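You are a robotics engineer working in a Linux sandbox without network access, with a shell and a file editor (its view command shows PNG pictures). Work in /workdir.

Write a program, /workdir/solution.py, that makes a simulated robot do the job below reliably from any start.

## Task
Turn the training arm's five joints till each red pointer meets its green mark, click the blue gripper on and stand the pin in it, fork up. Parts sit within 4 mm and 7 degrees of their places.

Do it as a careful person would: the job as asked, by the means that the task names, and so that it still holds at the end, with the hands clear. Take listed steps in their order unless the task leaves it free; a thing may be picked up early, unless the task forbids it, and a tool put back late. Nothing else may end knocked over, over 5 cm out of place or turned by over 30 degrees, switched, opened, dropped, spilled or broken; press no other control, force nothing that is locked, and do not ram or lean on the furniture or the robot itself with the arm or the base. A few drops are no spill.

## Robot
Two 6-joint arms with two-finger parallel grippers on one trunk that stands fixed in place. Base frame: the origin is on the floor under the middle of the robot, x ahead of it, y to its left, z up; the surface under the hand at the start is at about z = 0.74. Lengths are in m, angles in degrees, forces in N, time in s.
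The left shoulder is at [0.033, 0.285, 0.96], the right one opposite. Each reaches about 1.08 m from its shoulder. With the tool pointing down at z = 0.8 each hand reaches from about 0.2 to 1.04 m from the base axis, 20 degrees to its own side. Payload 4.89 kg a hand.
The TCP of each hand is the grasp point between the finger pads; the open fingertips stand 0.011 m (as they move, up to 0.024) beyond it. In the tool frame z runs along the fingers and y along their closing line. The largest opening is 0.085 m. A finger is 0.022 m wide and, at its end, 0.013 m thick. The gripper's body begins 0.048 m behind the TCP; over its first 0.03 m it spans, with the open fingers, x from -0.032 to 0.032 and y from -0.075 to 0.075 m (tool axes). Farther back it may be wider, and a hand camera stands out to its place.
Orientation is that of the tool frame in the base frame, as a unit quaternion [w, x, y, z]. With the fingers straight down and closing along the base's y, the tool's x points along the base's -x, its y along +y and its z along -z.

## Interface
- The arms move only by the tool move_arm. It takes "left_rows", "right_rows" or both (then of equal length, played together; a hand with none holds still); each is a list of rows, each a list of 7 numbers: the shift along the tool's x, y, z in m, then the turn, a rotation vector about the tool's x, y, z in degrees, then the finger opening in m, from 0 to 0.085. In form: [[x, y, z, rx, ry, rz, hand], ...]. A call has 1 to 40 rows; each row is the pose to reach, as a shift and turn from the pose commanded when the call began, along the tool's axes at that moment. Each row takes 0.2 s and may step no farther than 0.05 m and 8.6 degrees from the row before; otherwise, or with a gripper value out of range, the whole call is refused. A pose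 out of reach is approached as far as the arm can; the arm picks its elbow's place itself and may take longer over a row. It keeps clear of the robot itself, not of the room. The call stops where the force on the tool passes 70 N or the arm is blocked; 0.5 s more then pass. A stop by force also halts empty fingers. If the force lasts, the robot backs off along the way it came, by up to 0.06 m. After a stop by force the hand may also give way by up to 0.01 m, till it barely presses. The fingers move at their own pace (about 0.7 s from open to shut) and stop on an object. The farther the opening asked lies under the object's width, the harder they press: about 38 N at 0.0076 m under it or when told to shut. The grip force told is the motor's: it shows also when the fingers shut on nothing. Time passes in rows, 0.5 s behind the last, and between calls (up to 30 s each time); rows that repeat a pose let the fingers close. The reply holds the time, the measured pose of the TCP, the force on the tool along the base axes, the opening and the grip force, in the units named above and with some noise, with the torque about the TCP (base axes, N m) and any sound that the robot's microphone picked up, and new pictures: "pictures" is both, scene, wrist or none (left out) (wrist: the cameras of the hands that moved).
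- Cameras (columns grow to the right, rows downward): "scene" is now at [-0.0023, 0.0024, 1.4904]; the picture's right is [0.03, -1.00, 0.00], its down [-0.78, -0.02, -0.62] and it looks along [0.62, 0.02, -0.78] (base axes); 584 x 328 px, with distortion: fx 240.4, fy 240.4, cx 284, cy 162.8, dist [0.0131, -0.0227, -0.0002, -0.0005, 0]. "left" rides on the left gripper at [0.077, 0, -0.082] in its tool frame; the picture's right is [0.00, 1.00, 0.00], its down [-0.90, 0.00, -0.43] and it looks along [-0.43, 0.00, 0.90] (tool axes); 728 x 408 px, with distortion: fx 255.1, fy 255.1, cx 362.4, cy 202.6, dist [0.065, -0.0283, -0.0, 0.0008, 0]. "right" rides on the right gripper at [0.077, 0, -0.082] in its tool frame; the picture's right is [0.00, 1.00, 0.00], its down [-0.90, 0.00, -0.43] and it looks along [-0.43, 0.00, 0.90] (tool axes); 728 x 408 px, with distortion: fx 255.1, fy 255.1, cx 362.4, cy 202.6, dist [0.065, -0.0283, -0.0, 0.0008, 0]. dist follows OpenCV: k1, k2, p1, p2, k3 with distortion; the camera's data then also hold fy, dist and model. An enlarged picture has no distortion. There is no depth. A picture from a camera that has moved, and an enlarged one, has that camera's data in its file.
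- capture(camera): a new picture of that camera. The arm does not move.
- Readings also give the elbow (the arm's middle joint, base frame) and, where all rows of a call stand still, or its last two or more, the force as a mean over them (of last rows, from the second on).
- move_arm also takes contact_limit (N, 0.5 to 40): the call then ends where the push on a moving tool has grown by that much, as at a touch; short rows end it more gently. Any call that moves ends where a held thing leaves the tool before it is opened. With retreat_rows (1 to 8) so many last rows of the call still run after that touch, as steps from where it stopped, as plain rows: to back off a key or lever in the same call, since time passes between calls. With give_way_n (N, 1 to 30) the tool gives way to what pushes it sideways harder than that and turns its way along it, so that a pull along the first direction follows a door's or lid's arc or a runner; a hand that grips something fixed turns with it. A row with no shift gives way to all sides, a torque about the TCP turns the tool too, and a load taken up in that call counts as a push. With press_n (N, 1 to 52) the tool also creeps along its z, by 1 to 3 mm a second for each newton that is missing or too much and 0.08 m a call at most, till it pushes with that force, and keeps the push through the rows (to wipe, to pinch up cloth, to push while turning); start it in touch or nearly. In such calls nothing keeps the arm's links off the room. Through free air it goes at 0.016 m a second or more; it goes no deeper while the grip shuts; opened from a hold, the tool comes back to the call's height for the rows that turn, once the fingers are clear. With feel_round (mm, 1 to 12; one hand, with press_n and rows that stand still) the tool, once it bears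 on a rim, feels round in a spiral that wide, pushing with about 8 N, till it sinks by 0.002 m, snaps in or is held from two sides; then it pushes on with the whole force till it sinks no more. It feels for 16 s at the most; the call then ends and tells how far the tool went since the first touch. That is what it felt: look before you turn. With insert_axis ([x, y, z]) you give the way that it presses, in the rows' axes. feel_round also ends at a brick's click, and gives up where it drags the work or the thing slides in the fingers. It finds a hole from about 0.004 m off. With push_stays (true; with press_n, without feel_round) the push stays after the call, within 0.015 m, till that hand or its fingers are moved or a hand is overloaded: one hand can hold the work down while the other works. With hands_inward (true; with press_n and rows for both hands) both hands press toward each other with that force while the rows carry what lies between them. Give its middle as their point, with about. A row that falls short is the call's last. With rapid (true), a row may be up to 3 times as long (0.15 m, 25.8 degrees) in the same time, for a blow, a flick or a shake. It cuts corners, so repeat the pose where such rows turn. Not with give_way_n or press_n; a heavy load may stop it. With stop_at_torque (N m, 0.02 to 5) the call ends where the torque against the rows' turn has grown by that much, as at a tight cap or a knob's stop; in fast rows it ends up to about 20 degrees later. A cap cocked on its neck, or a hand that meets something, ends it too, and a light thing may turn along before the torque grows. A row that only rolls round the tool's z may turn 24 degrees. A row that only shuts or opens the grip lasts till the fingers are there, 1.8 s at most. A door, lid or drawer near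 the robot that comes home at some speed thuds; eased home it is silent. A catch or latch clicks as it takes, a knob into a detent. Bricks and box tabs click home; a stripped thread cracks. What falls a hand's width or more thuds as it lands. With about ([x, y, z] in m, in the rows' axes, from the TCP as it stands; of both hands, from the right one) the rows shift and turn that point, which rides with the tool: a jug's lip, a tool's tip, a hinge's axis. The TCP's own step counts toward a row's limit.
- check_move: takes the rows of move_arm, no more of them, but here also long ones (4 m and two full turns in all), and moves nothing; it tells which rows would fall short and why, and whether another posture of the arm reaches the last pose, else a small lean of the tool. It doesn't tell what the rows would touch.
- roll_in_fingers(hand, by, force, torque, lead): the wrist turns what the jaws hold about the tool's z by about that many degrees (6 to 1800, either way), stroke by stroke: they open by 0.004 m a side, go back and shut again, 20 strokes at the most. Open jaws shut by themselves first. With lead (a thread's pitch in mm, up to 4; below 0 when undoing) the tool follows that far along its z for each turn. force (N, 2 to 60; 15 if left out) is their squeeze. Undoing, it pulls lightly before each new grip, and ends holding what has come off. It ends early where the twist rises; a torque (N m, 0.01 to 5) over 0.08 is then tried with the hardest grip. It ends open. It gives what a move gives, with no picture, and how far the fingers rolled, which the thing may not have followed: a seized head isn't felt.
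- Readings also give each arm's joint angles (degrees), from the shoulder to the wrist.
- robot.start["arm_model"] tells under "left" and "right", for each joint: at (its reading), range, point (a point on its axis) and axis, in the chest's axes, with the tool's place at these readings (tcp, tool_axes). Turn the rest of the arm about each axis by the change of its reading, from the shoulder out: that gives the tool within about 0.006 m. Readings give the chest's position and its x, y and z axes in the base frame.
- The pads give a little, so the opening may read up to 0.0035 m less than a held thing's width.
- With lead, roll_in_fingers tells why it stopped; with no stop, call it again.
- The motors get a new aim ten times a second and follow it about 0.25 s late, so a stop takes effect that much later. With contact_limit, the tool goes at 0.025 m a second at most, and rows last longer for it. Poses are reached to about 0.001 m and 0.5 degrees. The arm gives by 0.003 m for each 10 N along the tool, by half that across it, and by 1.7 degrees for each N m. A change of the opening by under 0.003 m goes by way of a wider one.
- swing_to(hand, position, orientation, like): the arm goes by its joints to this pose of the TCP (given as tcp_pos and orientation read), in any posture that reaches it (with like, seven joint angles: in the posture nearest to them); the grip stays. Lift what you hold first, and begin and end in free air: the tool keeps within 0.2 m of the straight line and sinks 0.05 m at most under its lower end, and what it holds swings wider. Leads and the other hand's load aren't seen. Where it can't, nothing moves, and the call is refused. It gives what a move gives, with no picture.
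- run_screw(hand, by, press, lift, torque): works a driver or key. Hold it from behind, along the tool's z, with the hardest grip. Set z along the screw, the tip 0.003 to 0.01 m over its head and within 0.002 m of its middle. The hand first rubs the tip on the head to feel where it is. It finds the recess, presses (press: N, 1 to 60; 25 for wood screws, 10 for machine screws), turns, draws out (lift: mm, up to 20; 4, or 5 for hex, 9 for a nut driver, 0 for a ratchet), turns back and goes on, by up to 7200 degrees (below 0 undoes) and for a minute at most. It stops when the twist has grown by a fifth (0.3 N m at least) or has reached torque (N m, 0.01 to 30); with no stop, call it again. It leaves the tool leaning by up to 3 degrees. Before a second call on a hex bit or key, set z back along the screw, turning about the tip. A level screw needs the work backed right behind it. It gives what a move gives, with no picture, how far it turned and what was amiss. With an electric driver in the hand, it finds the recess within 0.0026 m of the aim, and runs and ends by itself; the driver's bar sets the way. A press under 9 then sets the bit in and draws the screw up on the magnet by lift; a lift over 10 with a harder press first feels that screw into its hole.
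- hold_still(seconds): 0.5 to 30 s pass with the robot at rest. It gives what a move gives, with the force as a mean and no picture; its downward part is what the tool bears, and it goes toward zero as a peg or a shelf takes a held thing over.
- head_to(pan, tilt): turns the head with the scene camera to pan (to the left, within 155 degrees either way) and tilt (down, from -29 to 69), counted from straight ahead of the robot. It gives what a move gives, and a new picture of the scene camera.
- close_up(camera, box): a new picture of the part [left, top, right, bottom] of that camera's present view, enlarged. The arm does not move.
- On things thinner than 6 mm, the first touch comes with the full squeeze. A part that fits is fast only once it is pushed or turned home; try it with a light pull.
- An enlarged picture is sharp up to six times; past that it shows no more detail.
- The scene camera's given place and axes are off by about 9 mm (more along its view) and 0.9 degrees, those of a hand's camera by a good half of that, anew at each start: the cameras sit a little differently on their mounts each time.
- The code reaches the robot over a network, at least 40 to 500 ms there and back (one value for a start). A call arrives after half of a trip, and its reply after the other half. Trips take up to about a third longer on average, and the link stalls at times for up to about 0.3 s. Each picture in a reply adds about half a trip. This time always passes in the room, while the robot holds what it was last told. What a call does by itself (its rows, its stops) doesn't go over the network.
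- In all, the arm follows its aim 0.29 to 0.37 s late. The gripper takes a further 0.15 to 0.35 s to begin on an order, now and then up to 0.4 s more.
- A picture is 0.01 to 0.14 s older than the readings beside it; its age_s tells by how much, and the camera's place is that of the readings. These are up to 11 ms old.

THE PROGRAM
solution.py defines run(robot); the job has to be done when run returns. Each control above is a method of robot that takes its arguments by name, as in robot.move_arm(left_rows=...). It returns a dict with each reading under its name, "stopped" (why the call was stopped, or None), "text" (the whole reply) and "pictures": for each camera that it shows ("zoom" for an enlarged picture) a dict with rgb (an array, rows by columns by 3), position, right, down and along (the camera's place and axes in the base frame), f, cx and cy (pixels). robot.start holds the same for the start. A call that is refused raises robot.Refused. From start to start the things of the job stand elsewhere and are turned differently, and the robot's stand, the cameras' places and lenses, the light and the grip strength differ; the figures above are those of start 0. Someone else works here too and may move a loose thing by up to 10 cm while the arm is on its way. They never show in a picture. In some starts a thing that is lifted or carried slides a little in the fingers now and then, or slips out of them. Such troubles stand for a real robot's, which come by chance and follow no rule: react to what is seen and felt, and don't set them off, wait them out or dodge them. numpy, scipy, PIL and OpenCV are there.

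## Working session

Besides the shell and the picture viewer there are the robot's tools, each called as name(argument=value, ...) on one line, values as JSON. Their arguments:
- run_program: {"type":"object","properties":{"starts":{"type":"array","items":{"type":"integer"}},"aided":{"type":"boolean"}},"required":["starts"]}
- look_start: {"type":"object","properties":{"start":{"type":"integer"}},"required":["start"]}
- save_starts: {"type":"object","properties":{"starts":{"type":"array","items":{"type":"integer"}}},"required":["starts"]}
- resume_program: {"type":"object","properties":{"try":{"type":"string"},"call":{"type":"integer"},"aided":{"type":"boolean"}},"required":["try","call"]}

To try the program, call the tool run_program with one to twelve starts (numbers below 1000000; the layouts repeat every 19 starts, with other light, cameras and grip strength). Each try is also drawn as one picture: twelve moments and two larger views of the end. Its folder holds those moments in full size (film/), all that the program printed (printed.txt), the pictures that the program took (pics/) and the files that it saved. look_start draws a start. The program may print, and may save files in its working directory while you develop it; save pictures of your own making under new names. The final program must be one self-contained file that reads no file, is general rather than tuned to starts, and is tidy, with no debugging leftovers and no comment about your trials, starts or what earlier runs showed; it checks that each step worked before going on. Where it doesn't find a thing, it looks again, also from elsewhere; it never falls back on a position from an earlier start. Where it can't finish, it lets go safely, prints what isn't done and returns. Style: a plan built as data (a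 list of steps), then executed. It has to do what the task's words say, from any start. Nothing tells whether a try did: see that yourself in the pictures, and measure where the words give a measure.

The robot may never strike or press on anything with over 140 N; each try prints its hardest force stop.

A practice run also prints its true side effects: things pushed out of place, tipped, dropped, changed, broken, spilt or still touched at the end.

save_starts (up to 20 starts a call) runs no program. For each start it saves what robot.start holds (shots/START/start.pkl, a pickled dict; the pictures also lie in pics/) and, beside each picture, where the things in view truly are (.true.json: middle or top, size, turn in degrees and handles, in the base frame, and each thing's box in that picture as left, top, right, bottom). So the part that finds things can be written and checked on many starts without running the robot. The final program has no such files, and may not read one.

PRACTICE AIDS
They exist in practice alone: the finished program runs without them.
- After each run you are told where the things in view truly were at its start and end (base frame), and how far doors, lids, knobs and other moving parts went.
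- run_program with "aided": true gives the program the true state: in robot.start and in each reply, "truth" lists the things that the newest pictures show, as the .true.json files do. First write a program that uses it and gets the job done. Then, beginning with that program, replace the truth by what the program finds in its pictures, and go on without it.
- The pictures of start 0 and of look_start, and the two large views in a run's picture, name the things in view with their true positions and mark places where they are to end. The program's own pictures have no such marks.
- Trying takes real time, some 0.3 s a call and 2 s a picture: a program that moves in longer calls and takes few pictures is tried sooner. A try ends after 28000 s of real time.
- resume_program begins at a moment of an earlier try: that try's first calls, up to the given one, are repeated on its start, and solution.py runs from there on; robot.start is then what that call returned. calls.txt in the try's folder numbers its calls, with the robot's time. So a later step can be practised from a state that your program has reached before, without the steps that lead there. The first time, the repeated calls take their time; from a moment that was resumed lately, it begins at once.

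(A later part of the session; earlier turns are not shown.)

View /tmp/a.png

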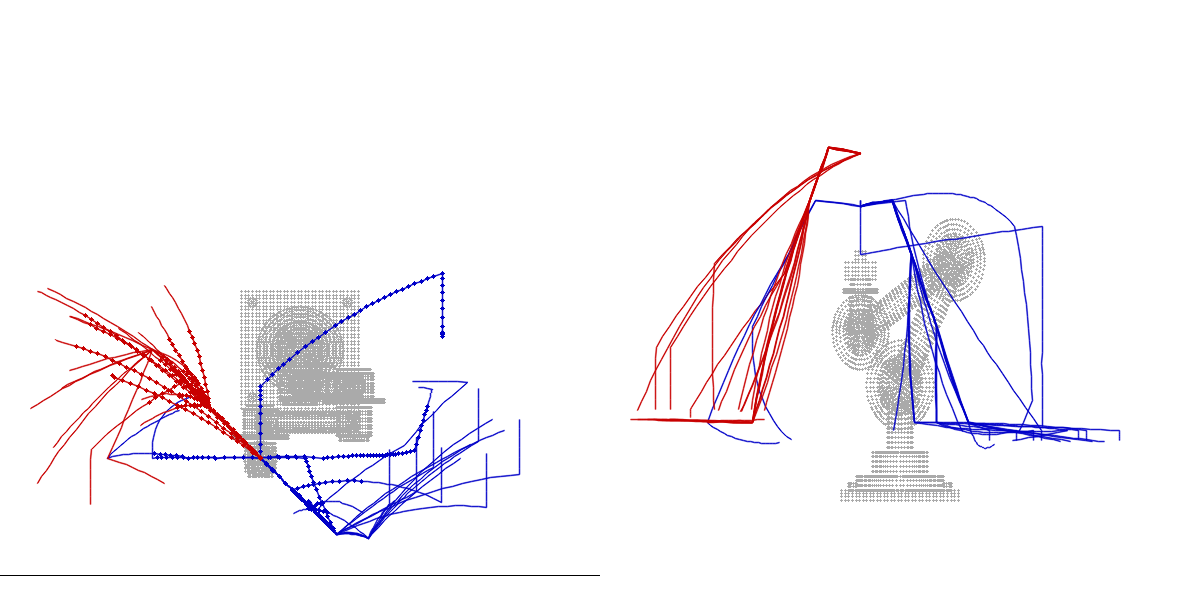

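```bash
cd /workdir && ls && cat build.sh && wc -l src/*.py && awk 'length>120{print FILENAME": "FNR}' src/*.py; ls runs 2>/dev/null | tail -5
```

```text
build.sh
dev
pics
runs
shots
solution.py
src
start0
tab.py
#!/bin/sh
cd /workdir
cat src/*.py "$@" > solution.py
python3 -c "import ast;ast.parse(open('solution.py').read())" && wc -l solution.py
  295 src/a_shapes.py
  235 src/b_vision.py
  216 src/c_find.py
  262 src/d_hand.py
  862 src/e_job.py
 1870 total
038_start1012
038_start1031
039_start1010
039_start1012
039_start1031
```

```bash
cd /workdir && cat src/e_job.py
```

```text
# ---------------------------------------------------------------- the job

def shortest_way(lengths):
    """The hops of the shortest way from stop 0 to stop 1, if there is one; a length of 0 bars a hop."""
    before, hops, stop = dijkstra(lengths, indices=0, return_predecessors=True)[1], [], 1
    while before[stop] >= 0:
        hops.insert(0, (before[stop], stop))
        stop = before[stop]
    return hops


class Job:
    """What is known of the bench, and the steps of the work."""

    TABLE = 0.74
    STAND_OFF = 0.06   # where a straight approach begins
    PLAY = 0.016       # how much wider than a thing the fingers open
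    CARRY_STEP = 0.014  # per row; what slips from a slow hand is not thrown
    ON_MARK = 3.0      # degrees
    STAYS = (0.0004, 0.0004, 0.1)   # how well the base plate's place repeats from one view to the next

    def __init__(self, robot):
        self.head = Head(robot)
        self.hands = [Hand(robot, "right"), Hand(robot, "left")]
        self.hand = self.hands[0]
        self.base = None
        self.angles = np.array(LEAFLET_ANGLES)
        self.unread = 0     # how many joints, from the turret on, may have moved since they were read
        self.views = []     # those of the last reading
        self.mounted = []
        self.loose = {}
        self.around = None
        self.before = None  # a wide view of the bench while the pin stood in its block, and that pin
        self.setbacks = 0   # of the step in hand

    # what stands where

    @property
    def table(self):
        return self.TABLE if self.base is None else self.base[2, 3]

    def flange(self, angles=None):
        return link_poses(self.base, self.angles if angles is None else angles)[5]

    def arm(self, angles=None, base=None, parts=None):
        """The training arm with the parts on it; what is not given is as it stands."""
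        base, angles = self.base if base is None else base, self.angles if angles is None else angles
        flange = link_poses(base, angles)[5]
        return arm_solids(base, angles) + [solid for part in (self.mounted if parts is None else parts)
                                           for solid in placed(part.solids, flange @ part.seat)]

    def things(self, angles=None, without=None):
        return self.arm(angles) + [
            solid for name, solids in self.loose.items() if name != without for solid in solids]

    def obstacles(self, angles=None, without=None):
        return np.vstack([surface(self.things(angles, without)), surface(TRUNK, 0.06),
                          self.around.walls, self.around.keep_off])

    # getting about

    def carry_stops(self, goal):
        """Tool poses by which to take the load in from the bench's edge, and up to the goal from any side."""
        hand = self.hand
        target = hand.load_at(goal)
        yield from (shift(inward * X) @ hand.aim for inward in (0.12, 0.18))
        for bearing, (radius, drop) in product(range(0, 360, 45), (
                (0.05, -0.005), (0.08, 0.04), (0.085, 1), (0.12, 0.1), (0.12, 1), (0.17, 1))):
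            place = np.maximum(target + moved(turn(Z, bearing), (radius, 0, -drop)),
                               (self.around.near + 0.055, -1, self.table + 0.065))
            for tool in (goal, hand.aim) if drop == 1 and apart(goal, hand.aim)[1] > 20 else (goal,):
                yield shift(place - hand.load_at(tool)) @ tool

    def hazards(self, tools):
        """For the straight way between any two tool poses, its length times the harm of dropping the load there.

        That grows with the height, over the training arm and most of all near the bench's edge.
        """
        places = np.array([self.hand.load_at(tool) for tool in tools])
        ways = np.linspace(places[:, None], places, 11)
        height, inside = ways[..., 2] - self.table, np.maximum(ways[..., 0] - self.around.near, 0)
        over_arm = KDTree(surface(self.arm())[:, :2]).query(ways[..., :2], distance_upper_bound=0.035)[0] < 1
        scatter = self.hand.load[0].strays + 0.22 * np.abs(height)
        harm = 0.004 + 2.5 * height ** 2 + 0.5 * height * over_arm + 0.45 * np.exp(-inside / scatter)
        turns = np.arccos(np.clip((np.einsum("aij,bij->ab", tools[:, :3, :3], tools[:, :3, :3]) - 1) / 2, -1, 1))
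        return harm.mean(0) * np.hypot(norm(ways[-1] - ways[0], axis=2), 0.1 * turns)

    def route(self, goal):
        """Poses along a free way for the working hand to the goal, or None."""
        hand = self.hand
        among = hand.outline(), self.obstacles(), self.table
        start, end = hand.solve(hand.aim, hand.joints), hand.solve(goal)
        start = hand.joints if start is None else start
        if not hand.has_room(end, 0, *among):
            return None
        ends = [(hand.aim, hand.room(start, *among)), (goal, hand.room(end, *among))]
        vias = hand.detours(hand.aim, start) + hand.detours(goal, end)
        vias += [hand.solve(tool, end) for tool in self.carry_stops(goal)] if hand.load else []
        stops = np.array([start, end] + [via for via in vias if hand.has_room(via, 0, *among)])
        tolls = 5 + (10000 * self.hazards(np.array([hand.forward(stop)[0] for stop in stops])) if hand.load else 0)

        def leg(a, b, wanted):
            """The even way between two stops, slower where it is narrow; None if it is too narrow."""
            length, share, way = hand.span(a, b), 0.0, []
            while share < 1:
                joints = a + (b - a) * share
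                way.append(hand.forward(joints)[0])
                gap = hand.room(joints, *among)
                if gap < min(wanted, *(least - 0.002 + apart(way[-1], pose)[0] / 8 for pose, least in ends)):
                    return None
                share += np.clip(gap, 0.006, 0.035) / length
            return way + [hand.forward(b)[0]]

        for wanted in (0.015, 0.008, 0.003) if hand.load else (0.025, 0.01, 0.003):
            lengths, legs, refusals = norm(stops[:, None] - stops, axis=2) + tolls, {}, 0
            while refusals < 8 and (hops := shortest_way(lengths)):
                for hop in sorted(set(hops) - set(legs), key=min):
                    legs[hop] = leg(stops[hop[0]], stops[hop[1]], wanted)
                    if not legs[hop]:
                        lengths[hop] = 0
                        break
                else:
                    missed = hand.first_missed([stops[b] for _, b in hops])
                    if missed is None:
                        return [pose for hop in hops for pose in legs[hop]][1:-1] + [goal]
                    a, b = hops[missed]
                    lengths[a if b == 1 else slice(None), b] = 0
                    refusals += 1
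        return None

    def travel(self, goal):
        """Go to the goal; False, with nothing moved, if there is no free way."""
        way = self.route(goal)
        if way and self.hand.load:
            way = [pose for a, b in zip([self.hand.aim, *way], way) for pose in line(a, b, self.CARRY_STEP, 8)]
        if way and not self.hand.follow(way):
            self.hand.pause()
            self.check_load()
            raise Stuck(f"the {self.hand.name} hand was stopped on its way")
        return bool(way)

    def go(self, goal):
        if not self.travel(goal):
            raise Stuck(f"the {self.hand.name} hand has no free way")

    def stand_before(self, target, distance, bearing, slant):
        """Bring the hand's camera as near to that viewpoint as it can get, and open an empty hand wide."""
        hand = self.hand
        among = hand.outline() + finger_solids(Hand.WIDE), self.obstacles(), self.table
        for share, other, more in product((1, 0.7, 0.4), (0, -12, 12, -25), (0, 0.04, 0.09)):
            goal = hand.viewpoint(target, distance + more, bearing * share, slant + other)
            joints = hand.solve(goal)
            if hand.has_room(joints, 0.025, *among) and hand.may_reach([joints]) and self.travel(goal):
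                if not hand.load:
                    hand.set_fingers(Hand.WIDE)
                return True
        return False

    def use(self, hand):
        """Make this the working hand."""
        if hand is not self.hand:
            self.park()
            self.hand = hand
        if hand.base is None:
            self.calibrate()
        self.base = hand.base

    def is_parked(self):
        return apart(self.hand.pose, self.hand.home)[0] < 0.02

    def park(self):
        if not self.is_parked():
            self.go(self.hand.home)

    def clear_view(self):
        """Take both hands up and to the sides."""
        for hand in self.hands:
            raised = shift(max(0.0, self.TABLE + 0.38 - hand.aim[2, 3]) * Z) @ hand.aim
            if not hand.follow(line(hand.aim, raised, 0.035) + line(raised, hand.home, 0.035)):
                raise Stuck(f"the {hand.name} hand did not get to its side")

    # measuring the training arm

    def fit_arm(self, camera, views, place=(0, 0, 0), angle=0, mount=(0, 0), **options):
        """Fit the arm to a camera's views; return its base, its angles and the camera's mount.

        The spreads are: place as (metres across, metres up, degrees), angle in degrees, mount as (metres, degrees).
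        """
        def model(changes):
            for view in views:
                view.pose = view.given @ pose_of(camera.mount + changes[11:])
            return self.arm(self.angles + changes[6:11], self.base @ pose_of(changes[:6]))

        spread = np.r_[place[0], place[0], place[1], 0, 0, place[2], np.ones(5) * angle, np.repeat(mount, 3)]
        changes = fit(model, spread, views, **options)
        return self.base @ pose_of(changes[:6]), self.angles + changes[6:11], camera.mount + changes[11:]

    def link_support(self, views, link, angles):
        others = self.arm(angles)[len(arm_solids(self.base, angles)):]
        others += arm_solids(self.base, angles, [k for k in range(6) if k != link])
        return support(arm_solids(self.base, angles, [link]), views, others)

    def tip(self):
        poses = link_poses(self.base, self.angles)
        return [poses[4][:3, 3], moved(poses[5], (0, 0, 0.07 + 0.04 * len(self.mounted)))]

    def middle(self):
        return np.mean([pose[:3, 3] for pose in link_poses(self.base, self.angles)], axis=0)

    def arm_view(self, camera):
        return camera.view([pose[:3, 3] for pose in link_poses(self.base, self.angles)] + self.tip(), 0.05)

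    def close_views(self):
        """The whole arm and its tip, as the working hand sees them."""
        return [self.arm_view(self.hand), self.hand.view(self.tip(), 0.03)]

    def note_surroundings(self):
        self.around = surroundings(self.head.view(BENCH, 0), self.base, self.arm())

    def find_arm(self):
        head = self.head
        head.face(*[(0, 50), (20, 42), (-20, 42), (0, 62)][self.setbacks % 4])
        wide = head.view(BENCH, 0)
        for guess in likeliest(wide, arm_solids(np.eye(4), self.angles), arm_guesses(wide, self.TABLE), 0.025)[:4]:
            self.base = guess
            view = self.arm_view(head)
            self.base, _, mount = self.fit_arm(head, [view], (0.03, 0, 6), mount=(0.007, 0.7),
                                               spans=(0.015,), reaches=WIDEST)
            if support(self.arm(), [view]) > 0.4:
                head.mount = mount
                self.note_surroundings()
                return
        raise Stuck("the training arm is not to be seen")

    def calibrate(self):
        """Find the working hand's camera mount, and the arm, from views all round."""
        hand, views = self.hand, []
        for bearing, slant in ((0, 40), (55, 45), (20, 8), (-55, 45)):
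            if self.stand_before(self.middle(), 0.27, bearing, slant):
                views += self.close_views()
                if len(views) == 2:
                    self.base = self.fit_arm(hand, views[:1], (0.015, 0.015, 2), spans=(0.04, 0.012))[0]
        if len(views) < 6:
            raise Stuck(f"the {hand.name} hand cannot get round the training arm")
        self.base, _, hand.mount = self.fit_arm(hand, views[::2], (0.01, 0.01, 2), 0, (0.005, 0.5), spans=(0.02, 0.008))
        self.base, self.angles, hand.mount = self.fit_arm(hand, views, (0.005, 0.005, 1), 2, (0.003, 0.5))
        if not self.confirm_angles(views, 5):
            raise Stuck("the joints do not show clearly")
        hand.base = self.base

    def measure_arm(self):
        """Calibrate the first hand on the arm, and the head on what that hand found."""
        head = self.head
        self.use(self.hands[0])
        self.park()
        view = self.arm_view(head)
        head.mount = self.fit_arm(head, [view], mount=(0.006, 0.6), spans=(0.04, 0.012), reaches=WIDEST)[2]
        self.note_surroundings()

    def shows(self, joint, views):
        """Whether the views bear out the joint's angle, by some link that it carries."""
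        return any(self.link_support(views, link, self.angles) > 0.5 for link in range(joint + 1, 6))

    def confirm_angles(self, views, count):
        """Whether the views bear out the first so many joints; one that is not as thought is tried all round."""
        for joint in range(count):
            if not self.shows(joint, views):
                tries = [self.angles + change * np.eye(5)[joint] for change in sorted(range(-180, 180, 2), key=abs)]
                best = max(tries, key=lambda angles: self.link_support(views, joint + 1, angles))
                if self.link_support(views, joint + 1, best) < SURE:
                    return False
                self.angles = best
                self.angles = self.fit_arm(self.hand, views, self.STAYS, 2)[1]
        return True

    def near_seat(self, part, views, heights=(0,)):
        """Where the views show the part in or on its seat, or None."""
        below = self.mounted[:self.mounted.index(part)] if part in self.mounted else self.mounted
        others = self.arm(parts=below)
        seat = self.flange() @ part.seat
        poses = [fitted(part.solids, seat @ shift(height * Z), views, (0.001, 0.001, 0.003, 2, 2, 4), others, seat)
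                 for height in heights]
        pose, share = best_of(part.solids, poses, views, others)
        if share < SURE:
            return None
        return rolled(pose, views, others, 10, 10) if part is PIN else pose

    def sits(self, part, views):
        """Whether the views show the part home in its seat."""
        pose = self.near_seat(part, views)
        return pose is not None and np.less(apart(self.flange() @ part.seat, pose), (0.0025, 6)).all()

    def is_read(self):
        return not self.unread

    def read_arm(self):
        """Measure the joint angles and see that the mounted parts sit; in doubt, from more sides."""
        views, spread = [], np.where(np.arange(5) < self.unread, 3, 0.1)
        for bearing in (0, 40, -40):
            if self.stand_before(self.middle(), 0.24 + 0.02 * self.setbacks, bearing, 45):
                views += self.close_views()
< truncated lines 302-552 >
...ids, pose)), 0.012) for bearing in (-50, 50)
                if self.stand_before(part.middle(pose), 0.19, bearing, 30)]

    def look_again(self, part, pose, side_views):
        """From the stand-off, the part's exact pose."""
        others = self.things(without=part.name)
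        view = self.hand.view(surface(placed(part.solids, pose)), 0.012)
        around = turned_about(pose[:3, 3], shift(-pose[:3, 3]) @ pose)
        matches = [best_match(view, part.solids, [pose], 0.003, others),
                   best_match(view, part.solids, around[-7:] + around[:8], 0.01, others)]
        pose, share = max(matches, key=lambda match: match[1])
        views = side_views + [view]
        if side_views and share > FAINT:
            level = fitted(part.solids, pose, views, ON_LEVEL, others, reaches=WIDER)
            pose = level if is_upright(level) else propped(part, level, views, others)
            share = max(share, *(support(placed(part.solids, pose), some, others) for some in ([view], views)))
        if share < SURE:
            raise Stuck(f"the {part.name} is no longer where it was")
        return pose

    # carrying a part

    def seats(self, part, angles=None):
        """The part's seat, both ways round."""
        return [self.flange(angles) @ part.seat @ turn(Z, yaw) for yaw in (0, 180)]

    def free_places(self, part, rests):
        """Poses for the part on bare bench, well away from everything, and handy for its seat."""
        cloud = np.vstack([self.obstacles(without=part.name), surface(self.arm(MARKS))])[:, :2]
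        around = [moved(self.base, (x, y, 0)) for x in (-0.1, -0.03, 0.04) for y in (-0.24, -0.2, 0.2, 0.27)]
        around.sort(key=lambda spot: -min(0.13, norm(cloud - spot[:2], axis=1).min()))
        return [shift(spot) @ turn(Z, yaw) @ rest
                for rest in rests for spot in around[:3] for yaw in (90, 0, 180, 270)]

    def ways_to_carry(self, part, pose, targets, hands, angles=None):
        """Hands and grasps with room both at the part and at one of the targets, the handiest first."""
        others = self.obstacles(angles, without=part.name)
        cloud = np.vstack([others, surface(placed(part.solids, pose))])
        options = [grasp for grasp in part_grasps(part, pose) if tilt_of(pose @ grasp.tool) < 80]
        rated = [(doubt + 1.5 * self.hand.blindness(tool) + awkwardness([pose @ tool, target @ tool]), g, t)
                 for g, (tool, _, doubt) in enumerate(options) for t, target in enumerate(targets)
                 if tilt_of(target @ tool) < 95]
        rated = sorted((cost + 25 * (hand.base is None), h, g, t)
                       for h, hand in enumerate(hands) for cost, g, t in rated)

        @cache
        def way(h, g, t, spare):
            """The way in to the target t, or with t None to the part."""
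            if spare and not way(h, g, t, 0):
                return None
            place, points = (pose, cloud) if t is None else (targets[t], others)
            return self.way_in(hands[h], place @ options[g].tool, options[g].width, points, spare)

        given = set()
        for spare, (_, h, g, t) in product((0.012, 0.006, 0), rated):
            if (h, g) not in given and way(h, g, None, spare) and way(h, g, t, spare):
                if all(hands[h].may_reach(way(h, g, end, spare)) for end in (None, t)):
                    given.add((h, g))
                    yield hands[h], options[g].tool, options[g].width

    def fetch(self, part, pose, targets):
        """Pick the part up so that it can be brought to one of the targets."""
        side_views, choice = [], None
        self.loose[part.name] = placed(part.solids, pose)
        for _ in range(6):
            choice = (choice and self.pick_one(self.ways_to_carry(part, pose, targets, [self.hand]))
                      or self.pick_one(self.ways_to_carry(part, pose, targets, self.hands)))
            if not choice:
                raise Stuck(f"there is no room to grip the {part.name}")
            hand, hold, width = choice
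            side_views = side_views if hand is self.hand else []
            self.use(hand)
            if not side_views and (tilt_of(pose @ hold) > 20 or not is_upright(pose)):
                side_views = self.side_views(part, pose)
            if not self.approach(pose @ hold, width):
                continue
            planned, pose = pose, self.look_again(part, pose, side_views)
            self.loose[part.name] = placed(part.solids, pose)
            hold = min((grasp.tool for grasp in part_grasps(part, pose)),
                       key=lambda tool: np.dot(apart(hold, tool), (2000, 1)))
            near = np.less(apart(planned, pose), (0.004, 8)).all()
            if near and self.fits([pose @ hold], width, [self.obstacles()]):
                break
        else:
            raise Stuck(f"the fingers do not get to the {part.name}")
        hand.follow(line(hand.aim, backed(pose @ hold, self.STAND_OFF)))
        self.close_in(pose @ hold, width)
        hand.load, self.views = (part, inv(hold)), []
        del self.loose[part.name]
        hand.follow(line(hand.aim, shift(0.03 * Z) @ hand.aim, 0.003))
        self.check_load()

    def check_load(self):
        if self.hand.load and self.hand.width < Hand.EMPTY:
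            raise Stuck(f"the {self.hand.load[0].name} slipped out of the fingers")

    def bring(self, targets, height):
        """Carry the load to that height over the handiest target at which the hand has room; return that one."""
        hand, cloud = self.hand, self.obstacles()
        for target in sorted(targets, key=lambda target: round(awkwardness([hand.carrying(target)]))):
            tool = hand.carrying(target)
            if self.fits([tool], hand.width, [cloud]) and self.travel(shift(height * Z) @ tool):
                return target
        raise Stuck(f"there is no room to bring the {hand.load[0].name} where it should go")

    def put_down(self, places):
        hand, part = self.hand, self.hand.load[0]
        place = self.bring(places, 0.03)
        self.look_at_load()
        hand.settle(shift(0.015 * Z) @ hand.carrying(place))
        if hand.glide(shift(0.003 * Z) @ hand.carrying(place), 0.001, contact_limit=4):
            hand.glide(shift(-0.002 * Z) @ hand.carrying(place), 0.0004, contact_limit=2)
        self.loose[part.name] = placed(part.solids, place)
        self.let_go()

    def empty_hand(self):
        if self.hand.load:
            part = self.hand.load[0]
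            self.put_down(self.free_places(part, part.rests[:2]))

    def within_reach(self, part, pose):
        """Whether the part can be taken from there to its seat once the joints are on their marks."""
        return any(self.ways_to_carry(part, pose, self.seats(part, MARKS), self.hands, MARKS))

    def set_aside(self, part, pose):
        """Move the part to a free place within reach of its seat; if the arm hangs over it, swing that away first."""
        rests = part.rests[:2] + [inv(footprint(part, pose)[0])]

        @cache
        def good_places(rest):
            return [place for place in self.free_places(part, [rests[rest]]) if self.within_reach(part, place)]

        for swing, rest in product((0, -50, 50), range(3)):
            places, angles = good_places(rest), self.angles + swing * np.eye(5)[0]
            if any(self.ways_to_carry(part, pose, places, self.hands, angles)):
                if swing:
                    self.turn_joint(0, angles[0])
                    self.read_arm()
                    self.park()
                self.fetch(part, pose, places)
                self.put_down(places)
                return
        raise Stuck(f"there is no room to grip the {part.name}")

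    def make_room(self):
        """If the turned arm would hang over the blue gripper, set that aside first."""
        self.empty_hand()
        pose = self.find(GRIPPER)
        if not self.within_reach(GRIPPER, pose):
            self.set_aside(GRIPPER, pose)

    # mounting a part

    def look_at_load(self, *points):
        """Measure how the part lies in the fingers, in a view that also shows the points.

        Returns the view, or None if the part does not show clearly in it.
        """
        hand = self.hand
        part, held = hand.load
        view = hand.view(np.vstack([surface(placed(part.solids, hand.pose @ held)), *points]), 0.012)
        self.check_load()
        pose, share = in_fingers(part, hand.pose, held, view, self.things())
        if share < FAIR:
            return None
        hand.load = part, inv(hand.pose) @ pose
        return view

    def sight(self, seat):
        """Measure, in one picture, the held part and its seat; return where the seat really is."""
        hand = self.hand
        part, held = hand.load
        view = self.look_at_load(moved(seat, (0, 0, -0.02)))
        if view is None:
            raise Stuck(f"the {part.name} does not show clearly in the fingers")
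        if (np.abs(vector_of(inv(held) @ hand.load[1])) > (0.004, 0.004, 0.004, 6, 6, 18)).any():
            raise Stuck(f"the {part.name} slid in the fingers")
        near = self.arm()[len(arm_solids(self.base, self.angles, range(4))):]
        cover = placed(part.solids, hand.pose @ hand.load[1])
        return fitted(placed(near, inv(seat)), seat, [view], (0.001, 0.001, 0.0002, 0, 0, 0), cover)

    def feel_home(self, seat):
        """Lower the held part in small steps, yielding where the seat's rim pushes it; whether it went home."""
        hand, part, bumps, aside = self.hand, self.hand.load[0], 0, np.zeros(2)
        hand.pause(1.5)
        free_force = hand.force
        for _ in range(70):
            height = (inv(seat) @ hand.pose @ hand.load[1])[2, 3]
            push = (hand.force - free_force) @ seat[:3, :3]
            last_bit = height < 0.002
            bumped = push[2] > (5.5 if last_bit and part.clicks else 2.8)
            if "snap" in hand.sounds if part.clicks else height < 0.0003 or bumped and last_bit:
                return True
            bumps += bumped
            if bumps > 5 or height < -0.003:
                break
            if norm(push[:2]) > (0.8 if bumped else 1.7):
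                aside += np.clip(0.00025 * push[:2], -0.0007, 0.0007)
            elif not bumped:
                aside *= 0.8
            step = 0.0008 if bumped else -0.0005 if last_bit else -0.001
            hand.nudge(hand.carrying(seat @ shift((*aside, height))), shift(step * seat[:3, 2]))
            self.check_load()
        hand.follow(line(hand.aim, shift((part.depth + 0.01 - height) * seat[:3, 2]) @ hand.aim, 0.002))
        return False

    def insert(self):
        """Bring the held part over its seat, aim it by sight, lower it home and let go."""
        hand, part = self.hand, self.hand.load[0]
        expected = self.bring(self.seats(part), part.depth + 0.02)
        for gap in (0.006, 0.003):
            seat = self.sight(expected)
            hand.settle(hand.carrying(seat @ shift((part.depth + gap) * Z)))
        self.unread = 5
        if not self.feel_home(self.sight(expected)):
            raise Stuck(f"the {part.name} did not go home")
        self.let_go()
        self.mounted.append(part)

    def is_mounted(self, part):
        return part in self.mounted

    def mount(self, part):
        if self.setbacks % 4 == 3 or self.hand.load and self.hand.load[0] is not part:
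            self.empty_hand()
        if not self.hand.load:
            pose = self.find(part)
            if not self.within_reach(part, pose):
                self.set_aside(part, pose)
                return
            self.fetch(part, pose, self.seats(part))
        self.insert()

    # setbacks

    def recover(self):
        """Let go of whatever is gripped but not carried; with the hand empty, have the joints read anew."""
        hand = self.hand
        hand.pause(1.5)
        if hand.load and hand.width < Hand.EMPTY:
            hand.load = None
            hand.set_fingers(self.PLAY)
        if not hand.load and not hand.opening:
            self.let_go()
        if hand.base is not None and not hand.load:
            self.unread = 5

    def leave_safely(self):
        for action in (self.empty_hand, self.park) if self.base is not None else ():
            try:
                action()
            except (Stuck, self.hand.robot.Refused) as reason:
                print(f"While clearing the hands: {reason}.")


# ---------------------------------------------------------------- the plan

# check tells whether the step holds; one without is done once its action has gone through.
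# A step is carried out up to `runs` times; the work goes on without one that is not `needed`.
Step = namedtuple("Step", "words action check details runs needed", defaults=(None, (), 10, True))

PLAN = [
    Step("take the hands out of view", Job.clear_view),
    Step("find the training arm", Job.find_arm),
    Step("measure the training arm", Job.measure_arm),
    Step("read the joints", Job.read_arm, Job.is_read, runs=100),
    Step("get the blue gripper out of the arm's way", Job.make_room, runs=4, needed=False),
    *(Step(f"turn the {name} to its mark", Job.turn_joint, Job.is_on_mark, (joint,))
      for joint, name in enumerate(JOINTS)),
    Step("true the joints up", Job.true_up, Job.is_true, runs=3, needed=False),
    Step("bring back joints that gave way", Job.bring_back, Job.has_kept, runs=5, needed=False),
    Step("click the blue gripper on", Job.mount, Job.is_mounted, (GRIPPER,), runs=12),
    Step("stand the pin in the gripper", Job.mount, Job.is_mounted, (PIN,), runs=12),
    Step("take the hands clear", Job.park, Job.is_parked),
]
MOST_SETBACKS = 10


def execute(plan, job):
    """Always carry out the first step that does not hold; return the steps that are left undone."""
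    runs, setbacks = Counter(), Counter()

    def holds(step):
        return step.check(job, *step.details) if step.check else runs[step.words] > setbacks[step.words]

    def spent(step):
        return runs[step.words] >= step.runs or setbacks[step.words] >= MOST_SETBACKS

    def next_step():
        return next((step for step in plan if not holds(step) and (step.needed or not spent(step))), None)

    while (step := next_step()) and not spent(step):
        runs[step.words] += 1
        job.setbacks = setbacks[step.words]
        try:
            step.action(job, *step.details)
        except (Stuck, job.hand.robot.Refused) as reason:
            print(f"While trying to {step.words}: {reason}.")
            setbacks[step.words] += 4 if isinstance(reason, Lost) else 1
            job.recover()
    if step:
        job.leave_safely()
    return [step for step in plan if step.needed and not holds(step)]


def run(robot):
    undone = execute(PLAN, Job(robot))
    if undone:
        print("Not done: " + "; ".join(step.words for step in undone) + ".")
    else:
        print("Done: the pointers are on their marks, the gripper is on and the pin stands in it.")
```

```bash
cd /workdir && python3 - <<'E'
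s=open('src/e_job.py').read()
a='''    STAND_OFF = 0.06   # where a straight approach begins
    PLAY = 0.016       # how much wider than a thing the fingers open
    CARRY_STEP = 0.014  # per row; what slips from a slow hand is not thrown
    ON_MARK = 3.0      # degrees
'''
b='''    STAND_OFF = 0.06    # where a straight approach begins
    PLAY = 0.016        # how much wider than a thing the fingers open
    CARRY_STEP = 0.014  # per row; what slips from a slow hand is not thrown
    ON_MARK = 3.0       # degrees
'''
assert a in s
open('src/e_job.py','w').write(s.replace(a,b))
E
cp -r src dev/src_040 && ./build.sh && (python3 -m pyflakes solution.py 2>&1 | head) ; sed -n 300,555p src/e_job.py
```

```text
1870 solution.py
python3.13: No module named pyflakes
            if self.stand_before(self.middle(), 0.24 + 0.02 * self.setbacks, bearing, 45):
                views += self.close_views()
                self.angles = self.fit_arm(self.hand, views, self.STAYS, spread, reaches=WIDER)[1]
                if self.sits(self.mounted[-1], views) if self.mounted else self.shows(self.unread - 1, views):
                    break
        if not views:
            raise Stuck("there is no free place to look at the training arm from")
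        while self.mounted and not self.sits(self.mounted[-1], views):
            print(f"The {self.mounted.pop().name} does not sit in its place.")
        if not self.mounted and not self.confirm_angles(views, self.unread):
            print("The joints do not show clearly; going by what the hand felt.")
        self.unread, self.views = 0, views

    # gripping

    def way_in(self, hand, tool, width, cloud, spare=0.0):
        """The joint angles at the stand-off and at the tool's pose, if the open hand has room all the way in."""
        if any(np.less(apart(tool, dead_end), (0.015, 10)).all() for dead_end in hand.dead_ends):
            return None
        fingers, stops = finger_solids(width + self.PLAY), []
        for back in np.linspace(0, self.STAND_OFF, 4):
            stops.append(hand.solve(backed(tool, back), stops[-1] if stops else None))
            if not hand.has_room(stops[-1], 0.0025, fingers, cloud, self.table, spare):
                return None
        return [stops[-1], stops[0]]

    def fits(self, tools, width, clouds):
        """Whether the working hand can get in to each pose, among that pose's obstacles."""
        ways = list(takewhile(bool, (self.way_in(self.hand, tool, width, cloud) for tool, cloud in zip(tools, clouds))))
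        return len(ways) == len(tools) and all(map(self.hand.may_reach, ways))

    def approach(self, tool, width):
        """Open the fingers and go to the stand-off; False if there is no free way."""
        self.hand.set_fingers(width + self.PLAY)
        went = self.travel(backed(tool, self.STAND_OFF))
        if not went:
            self.hand.dead_ends.append(tool)
        return went

    def pick_one(self, options):
        """The first of the options; after setbacks, a later one."""
        some = list(islice(options, 1 + self.setbacks // 2))
        return some[-1] if some else None

    def close_in(self, tool, width):
        """From the stand-off, go in and grip; return the force on the hand as it was in free air."""
        hand = self.hand
        hand.pause()
        free_force, stand_off = hand.force, hand.aim
        if not hand.glide(tool, 0.004, contact_limit=6):
            hand.follow(line(hand.aim, stand_off, 0.008))
            raise Stuck("the fingers touched something on their way in")
        hand.settle(tool)
        hand.set_fingers(0)
        hand.dead_ends.clear()
        if abs(hand.width - width + 0.001) > 0.004:
            raise Stuck("the fingers did not close on what they should")
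        return free_force

    def let_go(self):
        hand = self.hand
        hand.load = None
        hand.set_fingers(hand.width + self.PLAY)
        hand.follow(line(hand.aim, backed(hand.aim, self.STAND_OFF), 0.008))

    # turning the joints

    def felt_angles(self, link, hold, guess):
        """The joint angles that the pose of the gripping hand implies."""
        def miss(angles):
            off = vector_of(inv(link_poses(self.base, angles)[link] @ hold) @ self.hand.pose)
            return np.r_[off[:3] / MM, off[3:], (angles - guess) / 20]

        return least_squares(miss, guess).x

    def ways_to_turn(self, joint, aim):
        """Links to hold, with the hold, its width and the angles that one stroke then gets to.

        Long strokes and handy holds come first. The joints before this one are led onto their
        marks too, except by the mounted gripper, which that would pull off.
        """
        rest = aim - self.angles[joint]
        counts = sorted({int(abs(rest) / STROKES[joint] * finer) + 1 for finer in (1, 2, 4)})
        handles = FOREARM if joint < 3 else CAPPED_FLANGE if self.mounted else FLANGE
        for strokes, handle in product(counts, handles):
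            goal = self.angles.copy()
            goal[joint] += rest / strokes
            if handles is not CAPPED_FLANGE:
                goal[:joint] = MARKS[:joint]
            stages = np.linspace(self.angles, goal, 4)
            frames = np.array([link_poses(self.base, angles)[handle.link] @ handle.frame for angles in stages])
            clouds = [self.obstacles(angles) for angles in stages]
            for grasp in sorted(grasps(handle.grip), key=lambda grasp: grasp.doubt + awkwardness(frames @ grasp.tool)):
                if self.fits(frames @ grasp.tool, grasp.width, clouds):
                    yield handle.link, handle.frame @ grasp.tool, grasp.width, goal

    def is_on_mark(self, joint):
        return abs(self.angles[joint] - MARKS[joint]) < self.ON_MARK

    def turn_joint(self, joint, aim=0.0):
        """Grip the arm and lead the joint one stroke towards the aim, which is its mark unless given."""
        self.empty_hand()
        self.use(self.hands[self.setbacks // 3 % 2])
        hand, choice = self.hand, self.pick_one(self.ways_to_turn(joint, aim))
        if not choice:
            raise Stuck(f"there is no room to turn the {JOINTS[joint]}")
        link, hold, width, goal = choice
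        start = link_poses(self.base, self.angles)[link]
        if not self.approach(start @ hold, width):
            raise Stuck(f"the {hand.name} hand has no free way")
        free_force = self.close_in(start @ hold, width)

        self.unread, lead, asked = link, inv(start) @ hand.aim, goal
        way = np.linspace(self.angles, goal, 2 + int(np.abs(goal - self.angles).max() / 2.5))[1:]
        for _ in range(4):
            poses = [link_poses(self.base, angles)[link] @ lead for angles in way]
            went = hand.follow(poses + poses[-1:] * 2, contact_limit=30)
            self.angles = self.felt_angles(link, hold, goal)
            if not went:
                raise Stuck(f"the {JOINTS[joint]} resisted")
            if (np.abs(goal - self.angles) < (0.4, 0.4, 0.4, 0.7, 0.7)).all() or abs(goal[joint]) > self.ON_MARK:
                break
            asked = asked + np.clip(0.7 * (goal - self.angles), -1.5, 1.5)
            way = [asked]
        hand.relax(free_force)
        self.let_go()

    def offset(self, angles):
        """How far the pin's place is from where it is with every pointer on its mark."""
        ends = [moved(self.flange(some) @ PIN.seat, [0 * Z, 0.035 * Z]) for some in (angles, MARKS)]
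        return norm(ends[0] - ends[1], axis=1).max()

    def is_true(self):
        too_late = bool(self.mounted or self.hand.load)
        return too_late or self.offset(self.angles) < 0.0012 and np.abs(self.angles - MARKS).max() < 1

    def true_up(self):
        """Take out what the joints are still off by, all at once, with the flange in the fingers."""
        self.turn_joint(4)

    def has_kept(self):
        return self.offset(self.angles) < 0.0025

    def bring_back(self):
        """Turn back the joint that takes the pin's place farthest off."""
        self.turn_joint(int(np.argmax([self.offset(alone) for alone in np.diag(self.angles)])))

    # finding the loose things

    def head_lookout(self, pan, tilt, aside=0.0):
        self.park()
        self.head.face(pan, tilt)
        return self.head, self.head.view(BENCH + aside * Y, 0)

    def lookouts(self):
        """Cameras with a wide view of the bench, from one place after another."""
        yield self.head_lookout(0, 50)
        for x, y in ((0, -0.2), (0, 0.2), (-0.15, 0), (0.12, 0.05)):
            spot = moved(self.base, (x, y, 0))
            if self.stand_before(spot, 0.38, -200 * y, 15):
                yield self.hand, self.hand.view(spot, 0.2)
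        yield self.head_lookout(10, 60)
        yield self.head_lookout(25, 45, 0.45)

    def on_bench(self, places):
        """Those of the places that are on the bench near the training arm and not behind a leaflet, set down on it."""
        (x, y, z), (walls, _, near, right) = self.base[:3, 3], self.around

        def is_screened(place):
            sight_line = np.linspace((0, 0), place[:2], 80)
            return (norm(walls[walls[:, 2] < z + 0.01, None, :2] - sight_line, axis=2) < 0.02).any()

        return [np.r_[place[:2], z] for place in places
                if near - 0.015 < place[0] < x + 0.45 and right - 0.015 < place[1] < y + 0.7 and not is_screened(place)]

    def patches(self, view, colour, least, most):
        """Places under patches of that colour and size, the nearest to the arm first."""
        found = self.on_bench(spots(view, colour, self.table + 0.012, least, most))
        return sorted(found, key=lambda place: norm(place - self.base[:3, 3]))[:4]

    def find_block(self, camera, wide):
        for spot in self.patches(wide, "black", 0.04, 0.12):
            view = camera.view(spot + 0.02 * Z, 0.06)
            pose, share = best_match(view, BLOCK, turned_about(spot, whole=180), 0.024, self.arm())
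            if share > SURE:
                self.loose["block"] = placed(BLOCK, pose)
                return pose
        return None

    def standing_at(self, part, camera, spot):
        view = camera.view(spot + 0.025 * Z, 0.04)
        pose, share = best_match(view, part.solids, turned_about(spot, whole=180), 0.012, self.things())
        return pose if share > FAIR else None

    def lying_at(self, part, camera, spot, span):
        view, others = camera.view(spot + 0.02 * Z, 0.04 + span), self.things()
        pose, share = fallen(part, view, spot, span, others)
        if camera is self.hand and FAINT < share < SURE:
            return best_of(part.solids, [propped(part, pose, [view], others)], [view], others, IN_SIGHT)
        return pose, share

    def pin_suspects(self, camera, wide):
        """Places where the bench has changed, then those where something like the pin shows."""
        if self.before and apart(self.before[0].pose, wide.pose)[1] < 2:
            yield from self.on_bench(changes_since(self.before[0], wide, self.table + 0.009, self.before[1]))[:2]
        places = self.on_bench(specks(wide, self.table + 0.009, self.things()))[:8]
        matches = sorted((self.lying_at(PIN, camera, spot, 0.026) for spot in places), key=lambda match: -match[1])
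        yield from self.on_bench(PIN.middle(pose) for pose, share in matches[:3] if share > FAINT)

    def look_closely(self, part, spot):
        """The part's pose near the spot, or None, from two of the places round it that a hand can get to."""
        self.use(self.hands[int(spot[1] > 0.2)])
        side = np.sign(self.base[1, 3] - spot[1])
        places = (0.2, 0, 25), (0.2, 60, 25), (0.2, 70, 50), (0.2, -50, 25), (0.33, 40, 20)
        looks = (self.lying_at(part, self.hand, spot, 0.02) for distance, bearing, slant in places
                 if self.stand_before(spot, distance, side * bearing, slant))
        return next((pose for pose, share in islice(looks, 2) if share > SURE), None)

    def sightings(self, part):
        """The part's pose, or None, from one look after another: on its seat, standing as usual, fallen over."""
        yield self.near_seat(part, self.views, np.linspace(0, part.depth, 4))
        for camera, wide in self.lookouts():
            block = self.find_block(camera, wide)
            if part is GRIPPER:
                if block is not None:
                    self.loose[PIN.name] = placed(PIN.solids, block)
                suspects = self.patches(wide, "blue", 0.005, 0.05)
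                if self.setbacks % 3 < 2:
                    yield from (self.standing_at(part, camera, spot) for spot in suspects)
                for spot in suspects if camera is self.hand else ():
                    pose, share = self.lying_at(part, camera, spot, 0.02)
                    yield pose if share > SURE else None
            else:
                for x in HOLES if block is not None else ():
                    pose = self.standing_at(part, camera, moved(block, (x * MM, 0, HOLE_FLOOR)))
                    if pose is not None and not self.before:
                        self.before = wide, placed(part.solids, pose)
                    yield pose
                suspects = self.pin_suspects(camera, wide)
            yield from (self.look_closely(part, spot) for spot in suspects)

    def find(self, part):
        """The part's pose as it is now, with both hands at the sides."""
        self.loose.pop(part.name, None)
        pose = next((pose for pose in self.sightings(part) if pose is not None), None)
        if pose is None:
            raise Lost(f"the {part.name} is not to be seen")
        self.loose[part.name] = placed(part.solids, pose)
        self.park()
        return pose

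    def side_views(self, part, pose):
        return [self.hand.view(surface(placed(part.solids, pose)), 0.012) for bearing in (-50, 50)
                if self.stand_before(part.middle(pose), 0.19, bearing, 30)]

    def look_again(self, part, pose, side_views):
```

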